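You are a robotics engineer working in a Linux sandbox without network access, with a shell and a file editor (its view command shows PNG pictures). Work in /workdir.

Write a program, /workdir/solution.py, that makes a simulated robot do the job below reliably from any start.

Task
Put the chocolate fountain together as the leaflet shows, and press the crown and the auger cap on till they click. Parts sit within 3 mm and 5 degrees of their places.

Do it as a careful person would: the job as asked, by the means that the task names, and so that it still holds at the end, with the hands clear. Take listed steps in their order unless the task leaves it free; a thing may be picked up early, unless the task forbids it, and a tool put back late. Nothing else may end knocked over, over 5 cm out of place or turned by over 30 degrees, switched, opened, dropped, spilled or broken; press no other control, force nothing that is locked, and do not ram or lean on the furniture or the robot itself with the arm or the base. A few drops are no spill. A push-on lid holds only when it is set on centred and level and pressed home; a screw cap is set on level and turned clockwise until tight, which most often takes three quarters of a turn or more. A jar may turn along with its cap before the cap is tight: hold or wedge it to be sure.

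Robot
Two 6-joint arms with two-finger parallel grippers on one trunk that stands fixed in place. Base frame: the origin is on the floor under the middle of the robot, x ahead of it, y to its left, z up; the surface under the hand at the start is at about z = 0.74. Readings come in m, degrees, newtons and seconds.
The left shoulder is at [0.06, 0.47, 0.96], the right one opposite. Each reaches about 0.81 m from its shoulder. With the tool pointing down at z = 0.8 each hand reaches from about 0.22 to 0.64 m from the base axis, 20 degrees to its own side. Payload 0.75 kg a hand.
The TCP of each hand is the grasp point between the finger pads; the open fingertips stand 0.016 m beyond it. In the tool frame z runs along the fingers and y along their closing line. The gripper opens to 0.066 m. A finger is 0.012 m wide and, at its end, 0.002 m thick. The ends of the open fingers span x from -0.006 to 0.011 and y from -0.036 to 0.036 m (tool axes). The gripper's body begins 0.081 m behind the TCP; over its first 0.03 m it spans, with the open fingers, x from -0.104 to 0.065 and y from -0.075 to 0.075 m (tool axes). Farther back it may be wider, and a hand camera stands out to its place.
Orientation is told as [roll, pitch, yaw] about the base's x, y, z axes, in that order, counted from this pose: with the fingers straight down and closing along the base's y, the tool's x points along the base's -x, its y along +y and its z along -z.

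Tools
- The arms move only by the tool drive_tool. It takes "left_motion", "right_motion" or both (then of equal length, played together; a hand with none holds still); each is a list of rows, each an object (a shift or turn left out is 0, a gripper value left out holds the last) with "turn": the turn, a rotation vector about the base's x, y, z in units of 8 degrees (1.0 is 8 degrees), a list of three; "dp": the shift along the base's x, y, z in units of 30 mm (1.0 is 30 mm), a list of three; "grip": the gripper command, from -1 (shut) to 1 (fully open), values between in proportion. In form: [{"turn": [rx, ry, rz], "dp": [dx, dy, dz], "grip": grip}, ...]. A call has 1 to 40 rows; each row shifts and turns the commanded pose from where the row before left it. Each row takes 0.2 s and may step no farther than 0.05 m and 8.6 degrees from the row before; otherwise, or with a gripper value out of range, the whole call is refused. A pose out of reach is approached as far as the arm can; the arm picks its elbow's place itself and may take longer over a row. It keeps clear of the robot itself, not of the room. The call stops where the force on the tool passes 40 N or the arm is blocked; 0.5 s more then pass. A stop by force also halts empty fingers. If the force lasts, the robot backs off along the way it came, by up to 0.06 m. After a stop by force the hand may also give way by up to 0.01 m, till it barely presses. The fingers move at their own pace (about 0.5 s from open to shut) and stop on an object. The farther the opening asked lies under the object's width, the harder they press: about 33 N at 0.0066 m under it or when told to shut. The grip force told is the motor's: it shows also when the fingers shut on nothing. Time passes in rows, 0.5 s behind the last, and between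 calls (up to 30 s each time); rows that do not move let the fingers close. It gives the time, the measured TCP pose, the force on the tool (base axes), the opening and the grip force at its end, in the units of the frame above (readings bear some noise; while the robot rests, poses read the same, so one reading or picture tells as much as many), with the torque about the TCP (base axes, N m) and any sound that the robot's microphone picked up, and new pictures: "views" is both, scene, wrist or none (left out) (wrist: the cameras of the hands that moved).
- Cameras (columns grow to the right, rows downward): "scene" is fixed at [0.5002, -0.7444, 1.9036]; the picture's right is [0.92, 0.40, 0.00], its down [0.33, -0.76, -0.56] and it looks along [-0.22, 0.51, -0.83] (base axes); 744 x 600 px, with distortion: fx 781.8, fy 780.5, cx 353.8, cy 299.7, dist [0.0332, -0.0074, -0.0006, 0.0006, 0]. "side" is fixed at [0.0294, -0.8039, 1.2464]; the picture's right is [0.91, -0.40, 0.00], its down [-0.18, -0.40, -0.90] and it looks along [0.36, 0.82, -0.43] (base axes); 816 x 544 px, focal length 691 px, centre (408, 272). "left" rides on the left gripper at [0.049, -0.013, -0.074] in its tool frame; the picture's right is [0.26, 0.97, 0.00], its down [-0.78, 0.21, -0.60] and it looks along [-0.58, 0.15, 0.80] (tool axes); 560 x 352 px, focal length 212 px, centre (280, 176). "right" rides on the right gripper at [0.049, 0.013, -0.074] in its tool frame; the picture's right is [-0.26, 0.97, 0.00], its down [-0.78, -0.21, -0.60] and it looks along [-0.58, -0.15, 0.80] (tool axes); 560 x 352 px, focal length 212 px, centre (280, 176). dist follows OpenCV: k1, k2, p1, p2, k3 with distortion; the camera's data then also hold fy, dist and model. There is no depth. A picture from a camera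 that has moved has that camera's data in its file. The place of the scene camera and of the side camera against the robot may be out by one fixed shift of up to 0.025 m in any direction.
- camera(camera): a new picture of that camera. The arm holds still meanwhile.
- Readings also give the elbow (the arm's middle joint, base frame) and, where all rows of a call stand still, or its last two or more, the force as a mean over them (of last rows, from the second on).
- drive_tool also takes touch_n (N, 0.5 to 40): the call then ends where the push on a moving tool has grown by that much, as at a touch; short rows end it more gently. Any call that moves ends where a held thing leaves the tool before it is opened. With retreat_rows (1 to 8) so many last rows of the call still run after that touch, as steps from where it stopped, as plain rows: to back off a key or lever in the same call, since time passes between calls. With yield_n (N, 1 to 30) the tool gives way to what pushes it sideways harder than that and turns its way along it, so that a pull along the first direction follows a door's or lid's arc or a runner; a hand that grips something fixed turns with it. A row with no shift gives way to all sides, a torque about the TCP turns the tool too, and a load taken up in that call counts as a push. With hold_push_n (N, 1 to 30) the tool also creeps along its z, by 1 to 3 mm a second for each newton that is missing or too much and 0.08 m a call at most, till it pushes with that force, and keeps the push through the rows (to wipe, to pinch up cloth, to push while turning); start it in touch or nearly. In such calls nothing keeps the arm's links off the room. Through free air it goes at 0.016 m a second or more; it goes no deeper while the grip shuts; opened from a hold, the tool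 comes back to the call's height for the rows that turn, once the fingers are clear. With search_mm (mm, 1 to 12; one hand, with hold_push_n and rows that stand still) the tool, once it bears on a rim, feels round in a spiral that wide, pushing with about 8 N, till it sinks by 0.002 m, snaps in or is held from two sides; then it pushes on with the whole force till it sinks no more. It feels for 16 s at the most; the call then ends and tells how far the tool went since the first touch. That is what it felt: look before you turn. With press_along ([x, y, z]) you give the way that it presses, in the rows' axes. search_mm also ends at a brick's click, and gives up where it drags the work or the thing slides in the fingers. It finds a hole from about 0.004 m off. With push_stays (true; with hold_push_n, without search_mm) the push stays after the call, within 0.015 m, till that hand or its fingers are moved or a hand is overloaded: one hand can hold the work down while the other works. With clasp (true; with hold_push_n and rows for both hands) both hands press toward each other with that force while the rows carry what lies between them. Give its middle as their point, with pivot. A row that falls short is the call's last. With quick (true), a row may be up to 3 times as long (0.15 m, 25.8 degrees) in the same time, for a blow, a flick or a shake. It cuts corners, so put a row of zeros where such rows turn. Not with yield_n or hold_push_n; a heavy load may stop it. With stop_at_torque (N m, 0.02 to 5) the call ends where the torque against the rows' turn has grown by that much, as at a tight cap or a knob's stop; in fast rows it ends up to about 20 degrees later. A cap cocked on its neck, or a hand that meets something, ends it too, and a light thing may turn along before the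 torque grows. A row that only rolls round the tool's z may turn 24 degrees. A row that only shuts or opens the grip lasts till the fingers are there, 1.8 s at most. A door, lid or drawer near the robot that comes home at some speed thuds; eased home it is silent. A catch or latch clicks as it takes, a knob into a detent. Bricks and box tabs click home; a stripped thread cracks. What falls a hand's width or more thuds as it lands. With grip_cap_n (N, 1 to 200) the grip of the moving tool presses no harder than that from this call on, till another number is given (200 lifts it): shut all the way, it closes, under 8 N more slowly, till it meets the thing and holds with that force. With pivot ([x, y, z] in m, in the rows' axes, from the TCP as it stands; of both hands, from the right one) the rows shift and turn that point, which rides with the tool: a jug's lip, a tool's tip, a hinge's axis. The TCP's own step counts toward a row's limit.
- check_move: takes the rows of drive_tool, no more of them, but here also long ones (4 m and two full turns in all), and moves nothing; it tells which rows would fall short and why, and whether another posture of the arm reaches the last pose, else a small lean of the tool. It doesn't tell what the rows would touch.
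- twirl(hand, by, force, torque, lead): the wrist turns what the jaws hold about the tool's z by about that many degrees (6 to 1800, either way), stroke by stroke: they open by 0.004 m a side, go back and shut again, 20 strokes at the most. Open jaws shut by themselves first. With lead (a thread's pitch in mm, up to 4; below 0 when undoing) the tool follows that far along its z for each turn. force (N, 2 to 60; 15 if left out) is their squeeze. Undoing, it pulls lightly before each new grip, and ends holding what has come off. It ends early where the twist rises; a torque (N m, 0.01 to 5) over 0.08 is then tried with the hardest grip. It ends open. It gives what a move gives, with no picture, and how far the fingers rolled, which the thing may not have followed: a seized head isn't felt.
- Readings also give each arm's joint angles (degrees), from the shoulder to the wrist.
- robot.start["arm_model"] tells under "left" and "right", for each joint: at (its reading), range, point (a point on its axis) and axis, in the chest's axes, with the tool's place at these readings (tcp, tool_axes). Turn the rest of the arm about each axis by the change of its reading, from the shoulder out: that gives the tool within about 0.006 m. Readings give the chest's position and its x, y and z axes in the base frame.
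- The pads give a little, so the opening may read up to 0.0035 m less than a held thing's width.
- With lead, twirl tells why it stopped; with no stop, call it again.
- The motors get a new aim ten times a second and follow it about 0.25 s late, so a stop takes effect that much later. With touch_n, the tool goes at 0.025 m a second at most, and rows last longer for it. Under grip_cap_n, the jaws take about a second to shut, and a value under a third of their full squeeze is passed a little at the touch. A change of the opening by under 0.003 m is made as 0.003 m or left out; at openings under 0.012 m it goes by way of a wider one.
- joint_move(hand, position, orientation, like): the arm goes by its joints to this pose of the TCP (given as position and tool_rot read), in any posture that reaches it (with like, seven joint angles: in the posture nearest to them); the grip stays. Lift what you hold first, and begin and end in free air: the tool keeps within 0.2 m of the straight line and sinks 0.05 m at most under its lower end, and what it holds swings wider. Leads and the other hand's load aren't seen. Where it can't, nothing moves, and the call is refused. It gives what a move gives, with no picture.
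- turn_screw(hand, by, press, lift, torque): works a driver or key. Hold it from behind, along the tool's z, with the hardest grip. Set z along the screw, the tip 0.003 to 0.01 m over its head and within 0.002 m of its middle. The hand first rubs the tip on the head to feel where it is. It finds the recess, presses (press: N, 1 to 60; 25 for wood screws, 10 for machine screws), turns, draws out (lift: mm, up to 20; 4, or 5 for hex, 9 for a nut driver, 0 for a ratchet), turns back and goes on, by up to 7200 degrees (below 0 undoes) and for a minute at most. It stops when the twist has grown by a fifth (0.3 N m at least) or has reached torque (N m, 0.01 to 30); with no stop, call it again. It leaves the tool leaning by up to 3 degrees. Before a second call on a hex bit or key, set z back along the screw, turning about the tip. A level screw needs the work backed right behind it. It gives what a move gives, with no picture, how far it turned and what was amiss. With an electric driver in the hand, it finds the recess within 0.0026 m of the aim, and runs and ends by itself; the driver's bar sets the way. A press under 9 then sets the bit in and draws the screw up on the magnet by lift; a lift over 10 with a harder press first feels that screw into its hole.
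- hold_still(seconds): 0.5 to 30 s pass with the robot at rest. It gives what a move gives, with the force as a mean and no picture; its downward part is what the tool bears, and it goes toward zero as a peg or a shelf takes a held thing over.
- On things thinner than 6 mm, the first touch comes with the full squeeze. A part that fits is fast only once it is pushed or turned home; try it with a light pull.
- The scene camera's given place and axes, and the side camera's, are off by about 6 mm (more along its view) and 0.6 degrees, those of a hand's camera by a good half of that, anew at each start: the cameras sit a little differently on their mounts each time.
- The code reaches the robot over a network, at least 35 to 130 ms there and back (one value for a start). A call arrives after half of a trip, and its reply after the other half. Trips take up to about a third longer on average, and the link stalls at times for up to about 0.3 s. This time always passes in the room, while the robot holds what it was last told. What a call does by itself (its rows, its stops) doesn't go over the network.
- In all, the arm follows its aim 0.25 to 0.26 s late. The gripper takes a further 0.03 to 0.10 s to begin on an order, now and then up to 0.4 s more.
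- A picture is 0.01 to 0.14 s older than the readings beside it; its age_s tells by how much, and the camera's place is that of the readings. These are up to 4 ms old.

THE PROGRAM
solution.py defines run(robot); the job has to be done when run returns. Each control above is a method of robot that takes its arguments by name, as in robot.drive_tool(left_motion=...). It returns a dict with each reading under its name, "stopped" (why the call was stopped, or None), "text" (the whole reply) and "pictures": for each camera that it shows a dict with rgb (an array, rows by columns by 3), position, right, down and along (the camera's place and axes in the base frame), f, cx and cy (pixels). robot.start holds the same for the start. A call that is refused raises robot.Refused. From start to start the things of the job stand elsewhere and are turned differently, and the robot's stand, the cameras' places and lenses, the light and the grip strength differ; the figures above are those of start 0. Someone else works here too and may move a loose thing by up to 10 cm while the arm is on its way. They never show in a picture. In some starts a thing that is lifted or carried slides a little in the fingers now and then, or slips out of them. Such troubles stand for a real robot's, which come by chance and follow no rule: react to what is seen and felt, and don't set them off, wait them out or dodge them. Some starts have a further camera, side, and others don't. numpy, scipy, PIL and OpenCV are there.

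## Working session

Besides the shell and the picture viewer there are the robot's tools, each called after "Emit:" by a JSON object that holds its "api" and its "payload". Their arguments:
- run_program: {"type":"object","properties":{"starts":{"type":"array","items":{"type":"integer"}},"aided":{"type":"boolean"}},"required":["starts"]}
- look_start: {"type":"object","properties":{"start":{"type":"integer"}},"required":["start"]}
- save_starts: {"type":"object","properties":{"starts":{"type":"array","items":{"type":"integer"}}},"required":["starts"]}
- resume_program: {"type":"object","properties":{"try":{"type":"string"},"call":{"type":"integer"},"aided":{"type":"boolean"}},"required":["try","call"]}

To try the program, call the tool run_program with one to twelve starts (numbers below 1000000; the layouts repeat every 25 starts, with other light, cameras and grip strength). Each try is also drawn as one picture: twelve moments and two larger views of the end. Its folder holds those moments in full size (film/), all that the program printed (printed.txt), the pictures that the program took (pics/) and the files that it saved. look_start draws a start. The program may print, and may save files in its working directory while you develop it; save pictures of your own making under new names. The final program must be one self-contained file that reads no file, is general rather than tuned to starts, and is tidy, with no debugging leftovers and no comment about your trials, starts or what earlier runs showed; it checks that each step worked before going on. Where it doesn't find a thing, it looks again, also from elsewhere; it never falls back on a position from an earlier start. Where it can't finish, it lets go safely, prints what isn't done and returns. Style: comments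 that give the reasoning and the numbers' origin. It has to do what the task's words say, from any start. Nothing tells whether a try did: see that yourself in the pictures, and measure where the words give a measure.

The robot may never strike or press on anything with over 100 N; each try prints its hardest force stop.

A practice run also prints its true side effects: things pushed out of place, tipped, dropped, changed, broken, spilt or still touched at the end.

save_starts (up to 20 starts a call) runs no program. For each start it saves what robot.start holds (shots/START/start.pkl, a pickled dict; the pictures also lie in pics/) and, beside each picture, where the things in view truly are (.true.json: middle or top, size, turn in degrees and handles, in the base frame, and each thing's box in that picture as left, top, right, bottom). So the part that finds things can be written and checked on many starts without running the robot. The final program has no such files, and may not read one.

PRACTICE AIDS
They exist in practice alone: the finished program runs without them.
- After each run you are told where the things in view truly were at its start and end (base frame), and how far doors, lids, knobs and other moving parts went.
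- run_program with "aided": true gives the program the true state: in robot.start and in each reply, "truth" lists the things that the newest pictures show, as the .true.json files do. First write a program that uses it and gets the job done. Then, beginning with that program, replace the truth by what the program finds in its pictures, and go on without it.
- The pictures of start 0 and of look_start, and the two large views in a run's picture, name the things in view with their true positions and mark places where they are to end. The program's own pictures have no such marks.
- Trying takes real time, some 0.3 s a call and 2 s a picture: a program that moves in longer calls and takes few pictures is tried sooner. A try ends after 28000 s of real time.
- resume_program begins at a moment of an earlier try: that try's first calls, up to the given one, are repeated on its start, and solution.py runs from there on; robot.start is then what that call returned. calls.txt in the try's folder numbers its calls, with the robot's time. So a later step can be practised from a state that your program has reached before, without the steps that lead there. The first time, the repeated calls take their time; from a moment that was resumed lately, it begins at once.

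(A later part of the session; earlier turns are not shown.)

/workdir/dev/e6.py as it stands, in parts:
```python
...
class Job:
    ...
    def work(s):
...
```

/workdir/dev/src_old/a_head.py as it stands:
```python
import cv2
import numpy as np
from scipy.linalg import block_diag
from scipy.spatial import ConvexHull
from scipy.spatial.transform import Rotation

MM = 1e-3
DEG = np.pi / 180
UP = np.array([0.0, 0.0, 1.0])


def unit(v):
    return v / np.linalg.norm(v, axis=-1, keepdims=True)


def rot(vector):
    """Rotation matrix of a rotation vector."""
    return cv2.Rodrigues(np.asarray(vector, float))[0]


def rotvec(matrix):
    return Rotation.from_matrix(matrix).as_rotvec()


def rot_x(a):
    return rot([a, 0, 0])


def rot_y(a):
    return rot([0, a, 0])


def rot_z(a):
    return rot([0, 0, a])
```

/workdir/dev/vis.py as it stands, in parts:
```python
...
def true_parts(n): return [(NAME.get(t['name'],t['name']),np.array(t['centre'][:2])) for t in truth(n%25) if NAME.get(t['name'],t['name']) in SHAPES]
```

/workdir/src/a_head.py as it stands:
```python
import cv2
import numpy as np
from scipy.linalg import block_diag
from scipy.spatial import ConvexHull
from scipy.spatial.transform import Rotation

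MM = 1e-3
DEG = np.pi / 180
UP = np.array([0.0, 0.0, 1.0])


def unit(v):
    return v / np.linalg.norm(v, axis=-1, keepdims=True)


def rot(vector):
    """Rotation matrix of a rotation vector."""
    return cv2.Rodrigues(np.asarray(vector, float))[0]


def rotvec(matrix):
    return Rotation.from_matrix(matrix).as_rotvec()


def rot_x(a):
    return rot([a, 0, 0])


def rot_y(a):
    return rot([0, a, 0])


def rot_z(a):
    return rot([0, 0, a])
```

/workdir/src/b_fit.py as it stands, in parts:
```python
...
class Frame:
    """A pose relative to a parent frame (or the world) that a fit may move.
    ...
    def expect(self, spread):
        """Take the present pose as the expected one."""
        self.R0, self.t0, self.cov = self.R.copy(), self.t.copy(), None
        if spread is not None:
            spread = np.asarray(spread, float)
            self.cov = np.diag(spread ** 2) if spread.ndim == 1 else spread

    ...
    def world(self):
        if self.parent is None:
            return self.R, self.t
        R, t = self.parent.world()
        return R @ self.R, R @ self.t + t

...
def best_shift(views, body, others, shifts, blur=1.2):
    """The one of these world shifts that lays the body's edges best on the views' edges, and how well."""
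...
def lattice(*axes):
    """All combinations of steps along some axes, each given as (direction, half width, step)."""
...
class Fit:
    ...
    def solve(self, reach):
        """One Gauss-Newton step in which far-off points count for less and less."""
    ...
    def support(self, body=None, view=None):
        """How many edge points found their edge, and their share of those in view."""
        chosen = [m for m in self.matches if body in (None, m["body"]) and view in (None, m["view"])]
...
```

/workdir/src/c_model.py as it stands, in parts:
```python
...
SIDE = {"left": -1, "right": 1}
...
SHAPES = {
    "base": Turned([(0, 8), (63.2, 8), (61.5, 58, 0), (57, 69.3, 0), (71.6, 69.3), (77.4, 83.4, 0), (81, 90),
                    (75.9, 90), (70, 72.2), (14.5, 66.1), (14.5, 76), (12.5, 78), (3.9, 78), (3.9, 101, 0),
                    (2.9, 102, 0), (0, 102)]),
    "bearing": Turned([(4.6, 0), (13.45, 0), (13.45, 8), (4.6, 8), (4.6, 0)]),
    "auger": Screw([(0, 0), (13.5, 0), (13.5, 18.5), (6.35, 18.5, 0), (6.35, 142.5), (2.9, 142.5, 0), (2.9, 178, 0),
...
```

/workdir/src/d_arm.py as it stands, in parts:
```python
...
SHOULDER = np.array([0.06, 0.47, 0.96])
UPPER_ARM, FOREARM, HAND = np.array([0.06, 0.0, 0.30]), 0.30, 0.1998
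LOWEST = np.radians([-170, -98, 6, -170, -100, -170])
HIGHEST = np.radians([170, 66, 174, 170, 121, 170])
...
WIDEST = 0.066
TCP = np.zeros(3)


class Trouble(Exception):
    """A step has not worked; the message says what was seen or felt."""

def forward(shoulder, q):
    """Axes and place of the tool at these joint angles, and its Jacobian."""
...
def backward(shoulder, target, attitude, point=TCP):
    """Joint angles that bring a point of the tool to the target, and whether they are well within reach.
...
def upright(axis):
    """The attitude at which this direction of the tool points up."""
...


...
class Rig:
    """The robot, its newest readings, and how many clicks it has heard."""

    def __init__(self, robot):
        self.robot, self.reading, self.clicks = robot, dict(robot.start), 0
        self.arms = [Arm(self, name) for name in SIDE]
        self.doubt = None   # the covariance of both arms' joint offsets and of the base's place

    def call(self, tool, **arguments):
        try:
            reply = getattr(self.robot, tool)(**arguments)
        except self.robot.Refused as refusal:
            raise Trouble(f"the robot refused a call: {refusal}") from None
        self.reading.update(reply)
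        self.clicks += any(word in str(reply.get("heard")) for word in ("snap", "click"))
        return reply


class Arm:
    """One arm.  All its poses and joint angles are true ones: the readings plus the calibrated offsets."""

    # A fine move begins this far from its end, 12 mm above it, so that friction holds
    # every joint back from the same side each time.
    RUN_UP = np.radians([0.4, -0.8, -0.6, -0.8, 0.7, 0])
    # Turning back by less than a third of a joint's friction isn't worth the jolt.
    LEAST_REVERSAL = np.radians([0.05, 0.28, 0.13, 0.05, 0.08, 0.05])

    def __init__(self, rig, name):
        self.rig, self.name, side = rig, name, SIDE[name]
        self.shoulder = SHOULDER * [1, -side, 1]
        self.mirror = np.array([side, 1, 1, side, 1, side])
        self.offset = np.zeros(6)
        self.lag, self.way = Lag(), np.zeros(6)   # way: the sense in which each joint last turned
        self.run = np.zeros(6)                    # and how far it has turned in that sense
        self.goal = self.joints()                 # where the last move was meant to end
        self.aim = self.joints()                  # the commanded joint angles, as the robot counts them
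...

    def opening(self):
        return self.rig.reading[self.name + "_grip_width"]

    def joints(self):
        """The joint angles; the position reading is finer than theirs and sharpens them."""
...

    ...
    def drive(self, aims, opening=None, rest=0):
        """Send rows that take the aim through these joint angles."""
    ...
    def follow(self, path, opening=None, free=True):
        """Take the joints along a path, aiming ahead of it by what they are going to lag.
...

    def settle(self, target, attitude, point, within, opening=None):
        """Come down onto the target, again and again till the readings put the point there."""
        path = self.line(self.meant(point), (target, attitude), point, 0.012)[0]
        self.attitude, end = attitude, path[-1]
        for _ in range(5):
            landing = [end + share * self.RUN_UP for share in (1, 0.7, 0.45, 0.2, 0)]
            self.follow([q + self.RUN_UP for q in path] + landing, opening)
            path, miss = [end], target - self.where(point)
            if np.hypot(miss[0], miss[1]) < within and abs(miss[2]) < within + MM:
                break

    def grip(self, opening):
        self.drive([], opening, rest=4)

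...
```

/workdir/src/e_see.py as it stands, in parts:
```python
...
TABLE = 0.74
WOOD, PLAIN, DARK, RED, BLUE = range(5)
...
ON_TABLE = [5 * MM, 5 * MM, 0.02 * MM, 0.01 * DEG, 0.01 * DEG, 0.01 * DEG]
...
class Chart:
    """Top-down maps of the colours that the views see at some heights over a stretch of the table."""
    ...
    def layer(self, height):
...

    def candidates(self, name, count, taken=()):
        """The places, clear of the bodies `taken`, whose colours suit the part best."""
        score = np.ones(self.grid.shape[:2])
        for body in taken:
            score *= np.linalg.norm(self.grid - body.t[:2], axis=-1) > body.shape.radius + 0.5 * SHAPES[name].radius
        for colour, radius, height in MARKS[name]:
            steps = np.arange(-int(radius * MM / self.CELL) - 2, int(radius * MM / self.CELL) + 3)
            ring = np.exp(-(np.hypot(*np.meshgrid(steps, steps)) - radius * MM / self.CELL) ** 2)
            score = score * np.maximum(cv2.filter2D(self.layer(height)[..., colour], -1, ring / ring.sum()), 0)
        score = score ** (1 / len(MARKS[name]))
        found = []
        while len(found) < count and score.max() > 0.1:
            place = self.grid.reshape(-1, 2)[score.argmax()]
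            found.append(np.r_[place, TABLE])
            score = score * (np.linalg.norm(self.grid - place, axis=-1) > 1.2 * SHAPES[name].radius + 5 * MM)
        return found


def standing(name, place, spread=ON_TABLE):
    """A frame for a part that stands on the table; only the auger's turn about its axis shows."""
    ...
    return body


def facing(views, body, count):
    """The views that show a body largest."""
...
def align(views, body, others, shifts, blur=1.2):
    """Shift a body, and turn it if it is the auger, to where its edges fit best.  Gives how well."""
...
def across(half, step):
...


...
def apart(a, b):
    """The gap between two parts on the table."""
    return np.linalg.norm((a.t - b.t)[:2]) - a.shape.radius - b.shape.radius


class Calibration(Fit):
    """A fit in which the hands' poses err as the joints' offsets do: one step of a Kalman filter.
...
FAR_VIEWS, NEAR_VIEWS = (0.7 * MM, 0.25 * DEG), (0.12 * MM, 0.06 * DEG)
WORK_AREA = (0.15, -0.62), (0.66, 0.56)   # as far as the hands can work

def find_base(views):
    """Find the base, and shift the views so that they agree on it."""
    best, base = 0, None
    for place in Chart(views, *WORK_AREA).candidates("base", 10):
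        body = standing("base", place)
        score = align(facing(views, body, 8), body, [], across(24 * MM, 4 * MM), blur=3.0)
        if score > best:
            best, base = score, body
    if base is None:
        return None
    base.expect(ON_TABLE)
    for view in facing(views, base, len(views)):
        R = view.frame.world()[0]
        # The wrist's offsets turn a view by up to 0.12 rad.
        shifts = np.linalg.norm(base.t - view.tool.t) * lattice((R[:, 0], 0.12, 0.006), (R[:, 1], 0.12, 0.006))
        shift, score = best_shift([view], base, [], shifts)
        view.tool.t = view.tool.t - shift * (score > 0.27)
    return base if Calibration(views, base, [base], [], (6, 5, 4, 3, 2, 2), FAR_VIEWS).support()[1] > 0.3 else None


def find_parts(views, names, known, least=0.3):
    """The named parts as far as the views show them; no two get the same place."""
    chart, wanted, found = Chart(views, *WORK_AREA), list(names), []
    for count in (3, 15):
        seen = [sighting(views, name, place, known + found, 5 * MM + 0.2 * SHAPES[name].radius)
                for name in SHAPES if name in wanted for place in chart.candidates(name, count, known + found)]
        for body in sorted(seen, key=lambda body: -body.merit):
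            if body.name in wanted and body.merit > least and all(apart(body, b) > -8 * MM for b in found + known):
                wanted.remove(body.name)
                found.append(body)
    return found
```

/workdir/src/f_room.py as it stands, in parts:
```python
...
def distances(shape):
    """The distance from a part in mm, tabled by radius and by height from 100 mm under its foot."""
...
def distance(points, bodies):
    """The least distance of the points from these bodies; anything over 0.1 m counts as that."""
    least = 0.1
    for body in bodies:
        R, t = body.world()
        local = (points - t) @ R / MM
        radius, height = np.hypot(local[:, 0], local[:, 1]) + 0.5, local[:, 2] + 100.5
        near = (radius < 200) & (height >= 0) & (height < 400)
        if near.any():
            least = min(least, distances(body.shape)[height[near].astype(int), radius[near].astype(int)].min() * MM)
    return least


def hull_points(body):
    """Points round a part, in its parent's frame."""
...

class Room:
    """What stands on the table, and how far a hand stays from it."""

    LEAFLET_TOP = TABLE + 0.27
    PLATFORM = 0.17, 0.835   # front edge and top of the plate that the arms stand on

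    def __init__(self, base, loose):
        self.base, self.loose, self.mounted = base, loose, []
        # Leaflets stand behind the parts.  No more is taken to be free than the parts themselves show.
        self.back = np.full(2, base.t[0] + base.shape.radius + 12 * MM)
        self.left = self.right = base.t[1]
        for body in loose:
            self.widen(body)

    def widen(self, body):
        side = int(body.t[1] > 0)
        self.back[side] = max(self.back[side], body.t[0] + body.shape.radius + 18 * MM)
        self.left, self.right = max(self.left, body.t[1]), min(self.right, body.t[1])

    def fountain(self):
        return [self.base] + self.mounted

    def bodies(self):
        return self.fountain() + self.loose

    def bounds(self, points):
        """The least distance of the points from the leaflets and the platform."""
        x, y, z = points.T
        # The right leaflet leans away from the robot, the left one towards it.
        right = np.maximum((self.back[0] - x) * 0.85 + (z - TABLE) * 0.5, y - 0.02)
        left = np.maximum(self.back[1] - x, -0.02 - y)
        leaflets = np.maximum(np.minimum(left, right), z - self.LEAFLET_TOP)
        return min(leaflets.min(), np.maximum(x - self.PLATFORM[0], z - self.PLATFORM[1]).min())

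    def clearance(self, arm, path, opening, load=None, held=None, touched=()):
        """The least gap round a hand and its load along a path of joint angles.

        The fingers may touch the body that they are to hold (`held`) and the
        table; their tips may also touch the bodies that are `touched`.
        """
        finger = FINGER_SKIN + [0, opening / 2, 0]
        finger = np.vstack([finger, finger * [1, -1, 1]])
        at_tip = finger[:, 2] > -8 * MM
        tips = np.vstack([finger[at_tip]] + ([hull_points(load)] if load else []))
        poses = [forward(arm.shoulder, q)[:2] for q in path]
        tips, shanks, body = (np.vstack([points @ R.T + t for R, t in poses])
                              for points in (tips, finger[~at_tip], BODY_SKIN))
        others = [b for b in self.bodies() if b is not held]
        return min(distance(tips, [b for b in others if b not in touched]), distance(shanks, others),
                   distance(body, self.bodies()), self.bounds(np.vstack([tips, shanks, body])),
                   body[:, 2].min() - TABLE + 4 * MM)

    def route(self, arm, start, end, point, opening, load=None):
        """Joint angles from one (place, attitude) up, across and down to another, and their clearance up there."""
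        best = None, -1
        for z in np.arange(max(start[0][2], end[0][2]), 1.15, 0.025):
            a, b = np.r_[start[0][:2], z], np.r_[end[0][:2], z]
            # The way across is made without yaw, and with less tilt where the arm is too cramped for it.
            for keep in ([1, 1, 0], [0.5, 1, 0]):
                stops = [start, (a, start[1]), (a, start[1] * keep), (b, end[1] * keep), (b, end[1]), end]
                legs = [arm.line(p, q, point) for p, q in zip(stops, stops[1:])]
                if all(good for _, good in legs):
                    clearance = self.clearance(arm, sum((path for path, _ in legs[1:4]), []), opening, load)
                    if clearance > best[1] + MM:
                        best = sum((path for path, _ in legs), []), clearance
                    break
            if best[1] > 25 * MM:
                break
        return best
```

```bash
cd /workdir && python - <<'E'
import re
def sub(path, old, new):
    s=open(path).read(); assert s.count(old)==1,(path,old,s.count(old)); open(path,'w').write(s.replace(old,new))
sub('src/a_head.py','import cv2\n','from collections import namedtuple\n\nimport cv2\n')
# ---- arm
sub('src/d_arm.py','''        self.doubt = None   # the covariance of both arms' joint offsets and of the base's place
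''','''        self.doubt = self.FIRST_DOUBT.copy()
''')
sub('src/d_arm.py','''    """The robot, its newest readings, and how many clicks it has heard."""

''','''    """The robot, its newest readings, and how many clicks it has heard."""

    # `doubt` is the covariance of both arms' joint offsets and of the base's place.
    # The wrists' offsets make up most of the 2 to 6 degrees that the hands are out.
    FIRST_DOUBT = np.diag(np.r_[np.radians([0.6, 0.6, 0.6, 1.5, 1.5, 2.5] * 2), 10 * MM, 10 * MM, MM] ** 2)

''')
sub('src/d_arm.py','''    def settle(self, target''','''    def shift(self, by):
        """Move the tool in a straight line without turning it, as far as the arm reaches."""
        q, path = self.goal, []
        R, t, _ = forward(self.shoulder, q)
        for share in np.linspace(0, 1, 2 + int(np.linalg.norm(by) / 0.012))[1:]:
            for _ in range(4):
                now_R, now_t, J = forward(self.shoulder, q)
                miss = np.r_[t + share * by - now_t, rotvec(R @ now_R.T)]
                q = np.clip(q + J.T @ np.linalg.solve(J @ J.T + 0.04 ** 2 * np.eye(6), miss), LOWEST, HIGHEST)
            path.append(q)
        self.follow(path)

    def settle(self, target''')
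sub('src/d_arm.py','''    def grip(self, opening):''','''    def push(self, point, most):
        """Press straight down with a point of the tool that is in touch, ever harder till a click; then ease off.

        Each joint is aimed past its angle by what it yields under its share of
        the force.  Were they just aimed lower, the hand would shove sideways
        and tip the work.  The shoulder leads; the others are held where they are.
        """
        touch, rest, clicks = self.joints(), self.aim, self.rig.clicks
        R, _, J = forward(self.shoulder, touch)
        yields = -self.SOFTNESS * (J[2] + np.cross(J[3:].T, R @ point)[:, 2])
        correction = np.zeros(6)
        for force in np.arange(3, most + 1, 3):
            self.drive([rest + force * yields + correction])
            if self.rig.clicks > clicks:
                break
            correction -= 0.7 * (self.joints() - touch) * [1, 0, 1, 1, 1, 0]
        self.drive(np.linspace(self.aim, rest, 5)[1:])

    def grip(self, opening):''')
sub('src/d_arm.py','''    LEAST_REVERSAL = np.radians([0.05, 0.28, 0.13, 0.05, 0.08, 0.05])
''','''    LEAST_REVERSAL = np.radians([0.05, 0.28, 0.13, 0.05, 0.08, 0.05])
    SOFTNESS = np.radians([0.3, 0.3, 0.17, 0.5, 0.52, 0.5])   # per N m, from pressing on the table
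''')
sub('src/d_arm.py','''    def opening(self):
''','''    def around(self, bearing, away, z):
        """The place this far from the shoulder, so many degrees from straight ahead towards the other arm."""
        bearing *= DEG * SIDE[self.name]
        return np.r_[self.shoulder[:2] + away * np.array([np.cos(bearing), np.sin(bearing)]), z]

    def opening(self):
''')
sub('src/d_arm.py','''TCP = np.zeros(3)
''','''TCP = np.zeros(3)
PAD = np.array([4.3, 0, 11]) * MM   # the middle of the fingers' ends, which can close 5 mm over the table
TIP = np.array([9, 0, 16]) * MM     # their lowest corner when the hand is tilted
LEVEL = np.zeros(3)                 # the attitude with the fingers straight down
''')
# ---- seeing
s=open('src/e_see.py').read()
a=s.index('def find_base'); b=s.index('def find_parts')
s=s[:a]+'''def find_base(views, base, mounted, guesses, doubt):
    """Put the base where the views show it, and shift them, by up to `doubt` (rad), till they agree on it."""
    tried = []
    for base.t in guesses + Chart(views, *WORK_AREA).candidates("base", 10):
        tried.append((align(facing(views, base, 8), base, mounted, across(24 * MM, 4 * MM), blur=3.0), base.t))
    if not tried:
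        return False
    base.t = max(tried, key=lambda t: t[0])[1]
    base.expect(ON_TABLE)
    for view in facing(views, base, len(views)):
        R = view.frame.world()[0]
        shifts = np.linalg.norm(base.t - view.tool.t) * lattice((R[:, 0], doubt, 0.006), (R[:, 1], doubt, 0.006))
        shift, score = best_shift([view], base, mounted, shifts)
        view.tool.t = view.tool.t - shift * (score > 0.27)
    return Calibration(views, base, [base] + mounted, [], (6, 5, 4, 3, 2, 2), FAR_VIEWS).support()[1] > 0.3


'''+s[b:]
s=s.replace('''    def candidates(self, name, count, taken=()):''','''    def bare(self, radius):
        """Places 20 mm apart where there is nothing but wood within this radius."""
        size = 2 * int(radius / self.CELL) + 1
        wood = cv2.erode(cv2.blur(self.layer(0)[..., WOOD], (5, 5)), np.ones((size, size), np.uint8))
        return [np.r_[place, TABLE] for place in self.grid[::8, ::8][wood[::8, ::8] > 0.5]]

    def candidates(self, name, count, taken=()):''')
s=s.replace('''            score *= np.linalg.norm(self.grid - body.t[:2], axis=-1) > body.shape.radius + 0.5 * SHAPES[name].radius''','''            away = np.linalg.norm(self.grid - body.world()[1][:2], axis=-1)
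            score *= away > body.shape.radius + 0.5 * SHAPES[name].radius''')
s=s.replace('''(a.t - b.t)[:2]) - a.shape''','''(a.world()[1] - b.world()[1])[:2]) - a.shape''')
open('src/e_see.py','w').write(s)
# ---- room
sub('src/f_room.py','''        if near.any():
            least = min(least, distances(body.shape)[height[near].astype(int), radius[near].astype(int)].min() * MM)
''','''        if near.any():
            gap = distances(body.shape)[height[near].astype(int), radius[near].astype(int)].min() * MM
            # A tall part that stands free falls at a touch, so it gets a wider berth.
            least = min(least, gap - 4 * MM * (body.parent is None and body.shape.height > 0.15))
''')
s=open('src/f_room.py').read()
a=s.index('class Room'); b=s.index('    def clearance')
s=s[:a]+'''class Room:
    """What stands on the table, and how far a hand stays from it."""

    LEAFLET_TOP, CLUTTER_TOP = TABLE + 0.27, TABLE + 0.19
    PLATFORM = 0.17, 0.835   # front edge and top of the plate that the arms stand on

    def __init__(self):
        self.base, self.mounted, self.loose, self.bare = standing("base", TABLE * UP), [], [], []
        # Leaflets stand behind the parts and other things beside them, so no more is taken
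        # to be free than the parts themselves show: how far back and how far out, right and left.
        self.back, self.out = np.zeros(2), np.zeros(2)

    def widen(self):
        self.back = np.maximum(self.back, self.base.t[0] + self.base.shape.radius + 12 * MM)
        for body in self.loose:
            side = int(body.t[1] > 0)
            self.back[side] = max(self.back[side], body.t[0] + body.shape.radius + 18 * MM)
            self.out[side] = max(self.out[side], abs(body.t[1]))

    def fountain(self):
        return [self.base] + self.mounted

    def bodies(self):
        return self.fountain() + self.loose

    def bounds(self, points):
        """The least distance of the points from the leaflets, the things beside them and the platform."""
        x, y, z = points.T
        # The right leaflet leans away from the robot, the left one towards it.
        right = np.maximum((self.back[0] - x) * 0.85 + (z - TABLE) * 0.5, y - 0.02)
        left = np.maximum(self.back[1] - x, -0.02 - y)
        leaflets = np.maximum(np.minimum(left, right), z - self.LEAFLET_TOP)
        side = (y > 0).astype(int)
        clutter = np.max([self.back[side] - 0.05 - x, self.out[side] + 0.07 - abs(y), z - self.CLUTTER_TOP], axis=0)
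        return min(leaflets.min(), clutter.min(), np.maximum(x - self.PLATFORM[0], z - self.PLATFORM[1]).min())

'''+s[b:]
s=s.replace('''        others = [b for b in self.bodies() if b is not held]
        return min(distance(tips, [b for b in others if b not in touched]), distance(shanks, others),
                   distance(body, self.bodies()), self.bounds(np.vstack([tips, shanks, body])),
                   body[:, 2].min() - TABLE + 4 * MM)
''','''        forearm = np.vstack([np.linspace(arm.shoulder + rot_z(q[0]) @ rot_y(q[1]) @ UPPER_ARM, t - HAND * R[:, 2], 12)
                             for q, (R, t) in zip(path, poses)])
        others = [b for b in self.bodies() if b is not held]
        return min(distance(tips, [b for b in others if b not in touched]), distance(shanks, others),
                   distance(body, self.bodies()), distance(forearm, self.bodies()) - 0.04,
                   self.bounds(np.vstack([tips, shanks, body])), body[:, 2].min() - TABLE + 4 * MM)
''')
open('src/f_room.py','w').write(s)
E
cat > src/g_plan.py <<'E'
# ---------------------------------------------------------------------------
# The steps, and how each part is taken
# ---------------------------------------------------------------------------

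# The leaflet's order.  Heights of the part's foot over the table, in mm, from the parts' sizes: where it comes
# to rest, what it has to pass over, and where its bore meets its guide (the part of that step, else the base).
Step = namedtuple("Step", "name seat over mouth guide")
STEPS = [Step("bearing", 78, 102, 102, None), Step("auger", 86, 102, 102, None), Step("tower", 66, 264, 220, 1),
         Step("large tier", 106, 264, 234, 2), Step("spacer", 136, 264, 234, 2), Step("medium tier", 148, 264, 234, 2),
         Step("spacer", 178, 264, 234, 2), Step("small tier", 190, 264, 234, 2),
         Step("crown", 225.7, 264, 253, 1), Step("cap", 253, 264, 264, 1)]

# Where each part is gripped: its width there and the heights that suit (mm), and the hand's best tilt (degrees).
# The hand leans so that it passes beside the tower, and so that its camera sees the part's foot.
Hold = namedtuple("Hold", "width heights tilt")
HOLDS = {"bearing": Hold(27, [8], 30), "auger": Hold(27, [100, 120], 40), "tower": Hold(36, [90, 110], 55),
         "large tier": Hold(46, [25], 48), "medium tier": Hold(46, [25], 40), "small tier": Hold(46, [25], 40),
         "spacer": Hold(46, [8.5], 40), "crown": Hold(52, [20], 35), "cap": Hold(18, [12], 35)}

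# What is pressed home, and how: at what height over its foot and with what opening (mm).
# The fingers stand in the crown's cup on either side of the shaft, and shut on the cap's top.
PRESSES = {"crown": (14.1, 20), "cap": (20, 0)}

# Gaps round the hand.  It comes within about 3 mm of where it is meant to go.
AMPLE, ENOUGH, LEAST = 12 * MM, 7 * MM, 3 * MM
HOVER = 45 * MM   # the hand looks again from this far before it closes in
YAWS = [0] + [side * yaw for yaw in range(15, 151, 15) for side in (1, -1)]


def open_for(name):
    return min(WIDEST, (HOLDS[name].width + 18) * MM)


class Grasp:
    """A way to take a part, or to set it down: the arm, how high up the fingers close, and the hand's attitude."""

    def __init__(self, arm, body, height, attitude):
        self.arm, self.body, self.height, self.attitude, self.clearance = arm, body, height, attitude, -1

    def place(self):
        return self.body.t + self.height * self.body.R[:, 2]

    def hover(self):
        q = backward(self.arm.shoulder, self.place(), self.attitude, PAD)[0]
        return self.place() - HOVER * forward(self.arm.shoulder, q)[0][:, 2]

    def try_out(self, room, beat):
        """Find the least gap while the hand comes down, closes in and goes up, unless it can't beat a given one."""
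        place, opening, turned = self.place(), open_for(self.body.name), self.attitude
        q, within = backward(self.arm.shoulder, place, turned, PAD)
        if within and room.clearance(self.arm, [q], opening, held=self.body) > beat:
            hover, z, straight = self.hover(), max(1.03, place[2]), turned * [1, 1, 0]
            over, top = np.r_[hover[:2], z], np.r_[place[:2], z]
            stops = [(over, straight), (over, turned), (hover, turned), (place, turned), (top, turned), (top, straight)]
            legs = [self.arm.line(a, b, PAD, 0.03) for a, b in zip(stops, stops[1:])]
            if all(good for _, good in legs):
                self.clearance = room.clearance(self.arm, sum((path for path, _ in legs), []), opening, held=self.body)


def best_grasp(room, bodies, holds):
    """The handiest grasp with ample room, else the roomiest; `holds` lists (arm, height, tilt)."""
    usual = HOLDS[bodies[0].name].tilt * DEG
    grasps = [Grasp(arm, body, height, np.array([tilt, 0, yaw * DEG]))
              for body in bodies for arm, height, tilt in holds for yaw in YAWS]
    best = Grasp(None, None, 0, LEVEL)
    for grasp in sorted(grasps, key=lambda g: abs(g.attitude[0] - usual) + 0.3 * abs(g.attitude[2])):
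        grasp.try_out(room, max(best.clearance, 0))
        best = max(best, grasp, key=lambda g: g.clearance)
        if best.clearance >= AMPLE:
            break
    return best


def fits_at_seat(room, arm, step, height, tilt):
    """Whether the hand has room to lower a part onto its seat like this and to let go of it."""
    top, end = ((room.base.t + (z * MM + height) * UP, (tilt, 0, 0)) for z in (step.over + 18, step.seat))
    path, good = arm.line(top, end, PAD, 0.03)
    width = HOLDS[step.name].width * MM
    return good and min(room.clearance(arm, path, width, touched=room.fountain()),
                        room.clearance(arm, path[-1:], width + 16 * MM, touched=room.fountain())) > ENOUGH


def grasp_for(room, arms, step):
    """The best grasp with which this step's part can be taken and also fitted."""
    hold = HOLDS[step.name]
    holds = [(arm, height * MM, tilt * DEG) for arm in arms for height in hold.heights
             for tilt in range(hold.tilt - 25, hold.tilt + 26, 5)
             if fits_at_seat(room, arm, step, height * MM, tilt * DEG)]
    return best_grasp(room, [body for body in room.loose if body.name == step.name], holds)


def free_spots(room, body):
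    """Bare places among the parts where there is most room for this one."""
    def gap(spot):
        moved = standing(body.name, spot)
        return min([0.07, room.bounds(hull_points(moved)) + 0.02]
                   + [apart(moved, other) - other.shape.height / 8 for other in room.bodies() if other is not body])

    spots = [spot for spot in room.bare if abs(spot[1]) <= room.out[int(spot[1] > 0)]
             and spot[0] > room.PLATFORM[0] + 0.07 and np.linalg.norm(spot - body.t) > 0.03 and gap(spot) > 0.025]
    chosen = []
    for spot in sorted(spots, key=lambda spot: 0.05 * np.linalg.norm(spot - body.t) - gap(spot)):
        if all(np.linalg.norm(spot - other) > 0.035 for other in chosen):
            chosen.append(spot)
    return chosen[:12]


def way_out(room, arms, step):
    """How to move the step's part, or one that is in the way, so that the step has room: two grasps, or None."""
    wanted, best = [body for body in room.loose if body.name == step.name], (LEAST, None)
    for body in sorted(room.loose, key=lambda body: min(apart(body, other) for other in wanted))[:4]:
        hold, start = HOLDS[body.name], body.t
        own = next(later for later in STEPS[len(room.mounted):] if later.name == body.name)
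        take = best_grasp(room, [body], [(arm, height * MM, tilt * DEG) for arm in arms for height in hold.heights
                                         for tilt in range(0, hold.tilt + 16, 10)])
        for spot in free_spots(room, body) if take.clearance > best[0] else []:
            body.t = spot
            put = best_grasp(room, [body], [(take.arm, take.height, take.attitude[0])])
            clearance = min(take.clearance, put.clearance, AMPLE)
            for later in {step, own}:
                if clearance > best[0]:
                    clearance = min(clearance, grasp_for(room, arms, later).clearance)
            body.t, put.body = start, standing(body.name, spot)
            if clearance > best[0]:
                best = clearance, (take, put)
            if clearance >= min(AMPLE, take.clearance):
                break
        if best[0] >= AMPLE:
            break
    return best


E
cat > dev/plan3.py <<'E'
from vis import *
import time
class A:
    line=Arm.line; around=Arm.around
    def __init__(s,n): s.name=n; s.shoulder=SHOULDER*[1,-SIDE[n],1]
arms=[A('left'),A('right')]
def tag(g): return '%s%d/%d'%(g.arm.name[0],round(g.attitude[0]/DEG),round(g.attitude[2]/DEG)) if g.arm else 'NONE'
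for n in map(int,sys.argv[1:]) if sys.argv[1:] else range(25):
    B=[standing(nm,np.r_[c,TABLE]) for nm,c in true_parts(n)]
    room=Room(); room.base=[b for b in B if b.name=='base'][0]; B.remove(room.base); room.loose=B; room.widen(); out=[]; t0=time.time()
    room.bare=[np.r_[x,y,TABLE] for x in np.arange(.15,.66,.02) for y in np.arange(-.62,.56,.02) if all(np.hypot(x-b.t[0],y-b.t[1])>b.shape.radius+.03 for b in room.bodies())]
    for step in STEPS:
        g=grasp_for(room,arms,step)
        if g.clearance<ENOUGH:
            t1=time.time(); c,w=way_out(room,arms,step)
            out.append('[%s %.0f -> %.0f'%(step.name,g.clearance*1e3,c*1e3)+(' move %s %s %s by %s'%(w[0].body.name,tag(w[0]),tag(w[1]),((w[1].body.t-w[0].body.t)[:2]*1e3).round()) if w else '')+' %.0fs]'%(time.time()-t1))
            if w and c>g.clearance+2*MM: w[0].body.t=w[1].body.t; g=grasp_for(room,arms,step)
        if not g.arm: out.append('FAIL'); break
        arm=g.arm; park=(arm.around(15,.22,1.07),LEVEL)
        p,c1=room.route(arm,park,(g.hover(),g.attitude),PAD,open_for(step.name))
        room.loose.remove(g.body); R,t,_=forward(arm.shoulder,backward(arm.shoulder,g.place(),g.attitude,PAD)[0]); held=Frame(R.T,R.T@(g.body.t-t),shape=g.body.shape)
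        p,c2=room.route(arm,(g.body.t+.04*UP,g.attitude),(room.base.t+(step.over+12)*MM*UP,np.array(upright(held.R[:,2]))),held.t,HOLDS[step.name].width*MM,held)
        out.append(tag(g)+('' if g.clearance>=AMPLE else '*%.0f'%(g.clearance*1e3))+('' if min(c1,c2)>.015 else '(route %.0f %.0f)'%(c1*1e3,c2*1e3)))
        room.mounted.append(Frame(t=step.seat*MM*UP,parent=room.base,shape=SHAPES[step.name]))
    print(n,' '.join(out),'%.0fs'%(time.time()-t0),flush=True)
E
cd dev && time python plan3.py
```

```text
0 [bearing -1000 -> 12 move auger l40/0 l40/0 by [-109.  -67.] 2s] l40/30 l40/0 l30/75 r48/0 r35/0 r30/0 l40/-45 l40/0 r35/-45 r35/0 6s
1 r30/0 l40/0 l55/0 r48/0 r35/0 r40/0 l40/30 l40/0 r35/0 r35/0 1s
2 l35/30 l40/0 l45/0 r48/0 r35/45 r40/45 r45/30*10 l35/0 r35/0 r35/0 3s
3 l35/45 l45/0 l35/0(route 60 12) r48/0 l40/0 r40/0 r35/0 l40/0 r35/0 r30/0 2s
4 [bearing -1000 -> 7 move auger l40/0 l40/0 by [-200.  -19.] 12s] l40/45*7 l40/0 l55/0 r48/0 l40/0 r40/0 r40/-30 l40/0 r35/0 r35/0 14s
5 [bearing -1000 -> 12 move auger l40/0 l40/0 by [-73. -54.] 2s] l35/15 l40/0 l55/0(route 56 12) r48/0 l45/-45(route 60 12) r25/75 r15/120 r40/0 r35/0 l45/-45(route 60 13) 5s
6 r5/120 l40/0 l55/0 r48/0 l40/0 r30/0 r25/0 l40/0 r35/0 r25/-15*8 3s
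7 l30/0 l40/30 l55/0 r48/0 l35/0 r40/0 r40/30 l40/0 r35/0 l35/-30 2s
8 l30/0 l40/0 l40/0 r48/0 l40/0 r40/0 l40/0 l40/0 r35/0 r35/0 2s
9 r15/45*10 r40/0 l55/0 r48/0 l40/0 r30/0 r35/60 l40/0 r35/0 r10/-90*9 3s
10 r30/0 l40/0 l55/0 r48/0 r40/30 r40/0 l20/0 l40/0 r35/0 l35/0 1s
11 l30/0 l40/60 l55/0 r48/0 l40/0 r45/0 r40/0(route 60 12) l40/0 r40/0(route 60 12) l35/0 1s
12 r30/0 l40/0 l55/0 r48/0 l40/0 r40/0 r40/30 l40/0 r35/-30 l35/-30 1s
13 l30/-75 r45/0 l55/0 r48/0 [spacer 0 -> 12 move spacer l0/-105 l0/0 by [ 39. 136.] 1s] l40/-30 r40/45 r15/135 l40/0 r35/0 r35/45 3s
14 l30/45 l45/0 l30/75 r48/0 l40/0 r40/0 r40/0 l40/0 r35/-30 r35/0 3s
15 r25/0 r40/0 r55/0(route 53 -1000) r48/0 r40/0 r30/0 r35/-15 r55/0(route 60 12) r35/0 r35/0 1s
16 l30/0 l40/0 l55/0 r48/0 l40/0 r45/0 l35/0 l40/0 r40/0(route 60 12) l35/0 1s
17 r30/0 l40/0 l60/0 r48/0 l35/-45 r35/75 r40/45 l25/0 r35/0 r35/0 2s
18 l30/0 l40/0 l55/0 r48/0 r40/0 r40/0 l40/75*11(route 57 12) l45/0 r35/0 r35/0 1s
19 [bearing -1000 -> 10 move tower l60/0 l60/0 by [63. 38.] 10s] l45/30*11 l40/0 l45/30 r48/0 l35/0 r40/60 r40/0 l40/0 r35/0 r15/120 13s
20 l10/-105 l40/0 l35/0 r48/0 l40/0 r35/60 r40/45 l35/0 r35/-45 [cap 6 -> 12 move cap r0/105 r0/-30 by [  7. -77.] 1s] r35/45 4s
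21 r30/0 l40/0 l55/0 r48/0 l40/0 r45/0 r40/0(route 60 12) l40/0 r45/0 l35/0 1s
22 l30/0 l40/0 l55/0 r48/0 l40/0 r40/0 r40/0 l40/30(route 60 6) r35/0 l40/0 1s
23 l45/0 l40/0 l55/0 r48/0 l40/0 r40/0 l35/0 l40/0 r35/-30 r35/0 1s
24 l30/0 l45/0 r60/0(route 59 -1000) r48/0 r35/0 r25/75 l30/0 l40/0 r35/0 l35/-30 2s
real	1m19.714s
user	1m16.664s
sys	0m0.630s
```

```bash
cd /workdir && python - <<'E'
s=open('src/f_room.py').read()
a=s.index('    def route')
s=s[:a]+'''    def route(self, arm, start, end, point, opening, load=None):
        """Joint angles from one (place, attitude) up, across and down to another, and their clearance up there."""
        best = None, -1
        for z in np.arange(max(start[0][2], end[0][2]), 1.15, 0.025):
            up, down = ascent(arm, *start, z, point), ascent(arm, *end, z, point)
            stops = up + down[::-1]
            legs = [arm.line(a, b, point) for a, b in zip(stops, stops[1:])]
            if up and down and all(good for _, good in legs[1:]):
                clearance = self.clearance(arm, sum((path for path, _ in legs[1:-1]), []), opening, load)
                if clearance > best[1] + MM:
                    best = sum((path for path, _ in legs), []), clearance
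            if best[1] > 25 * MM:
                break
        return best


def ascent(arm, place, attitude, z, point):
    """Stops from a pose up to a height and out of its yaw; the last stretch slants if the arm is too near or far."""
    straight, away = attitude * [1, 1, 0], (place - arm.shoulder)[:2]
    # The wrist can be raised furthest about 0.33 m from the shoulder.
    easy = np.r_[arm.shoulder[:2] + unit(away) * (0.33 + HAND * np.sin(attitude[0])), z]
    for low in np.linspace(z, place[2], 2 + int((z - place[2]) / 0.02)):
        top = np.r_[place[:2], low]
        if arm.line((top, attitude), (top, straight), point)[1]:
            return [(place, attitude), (top, attitude), (top, straight)] + [(easy, straight)] * int(low < z)
    return []


'''
open('src/f_room.py','w').write(s)
E
cd dev && time python plan3.py 3 5 11 15 18 22 24
```

```text
3 l35/45 l45/0 l35/0 r48/0 l40/0 r40/0 r35/0 l40/0 r35/0 r30/0 2s
5 [bearing -1000 -> 12 move auger l40/0 l40/0 by [-73. -54.] 2s] l35/15 l40/0 l55/0 r48/0 l45/-45 r25/75 r15/120 r40/0 r35/0 l45/-45(route 60 13) 4s
11 l30/0 l40/60 l55/0 r48/0 l40/0 r45/0 r40/0 l40/0 r40/0 l35/0 1s
15 r25/0 r40/0 r55/0 r48/0 r40/0 r30/0 r35/-15 r55/0 r35/0 r35/0 1s
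18 l30/0 l40/0 l55/0 r48/0 r40/0 r40/0 l40/75*11 l45/0 r35/0 r35/0 1s
22 l30/0 l40/0 l55/0 r48/0 l40/0 r40/0 r40/0 l40/30 r35/0 l40/0 1s
24 l30/0 l45/0 r60/0 r48/0 r35/0 r25/75 l30/0 l40/0 r35/0 l35/-30 2s
real	0m12.685s
user	0m12.752s
sys	0m0.087s
```

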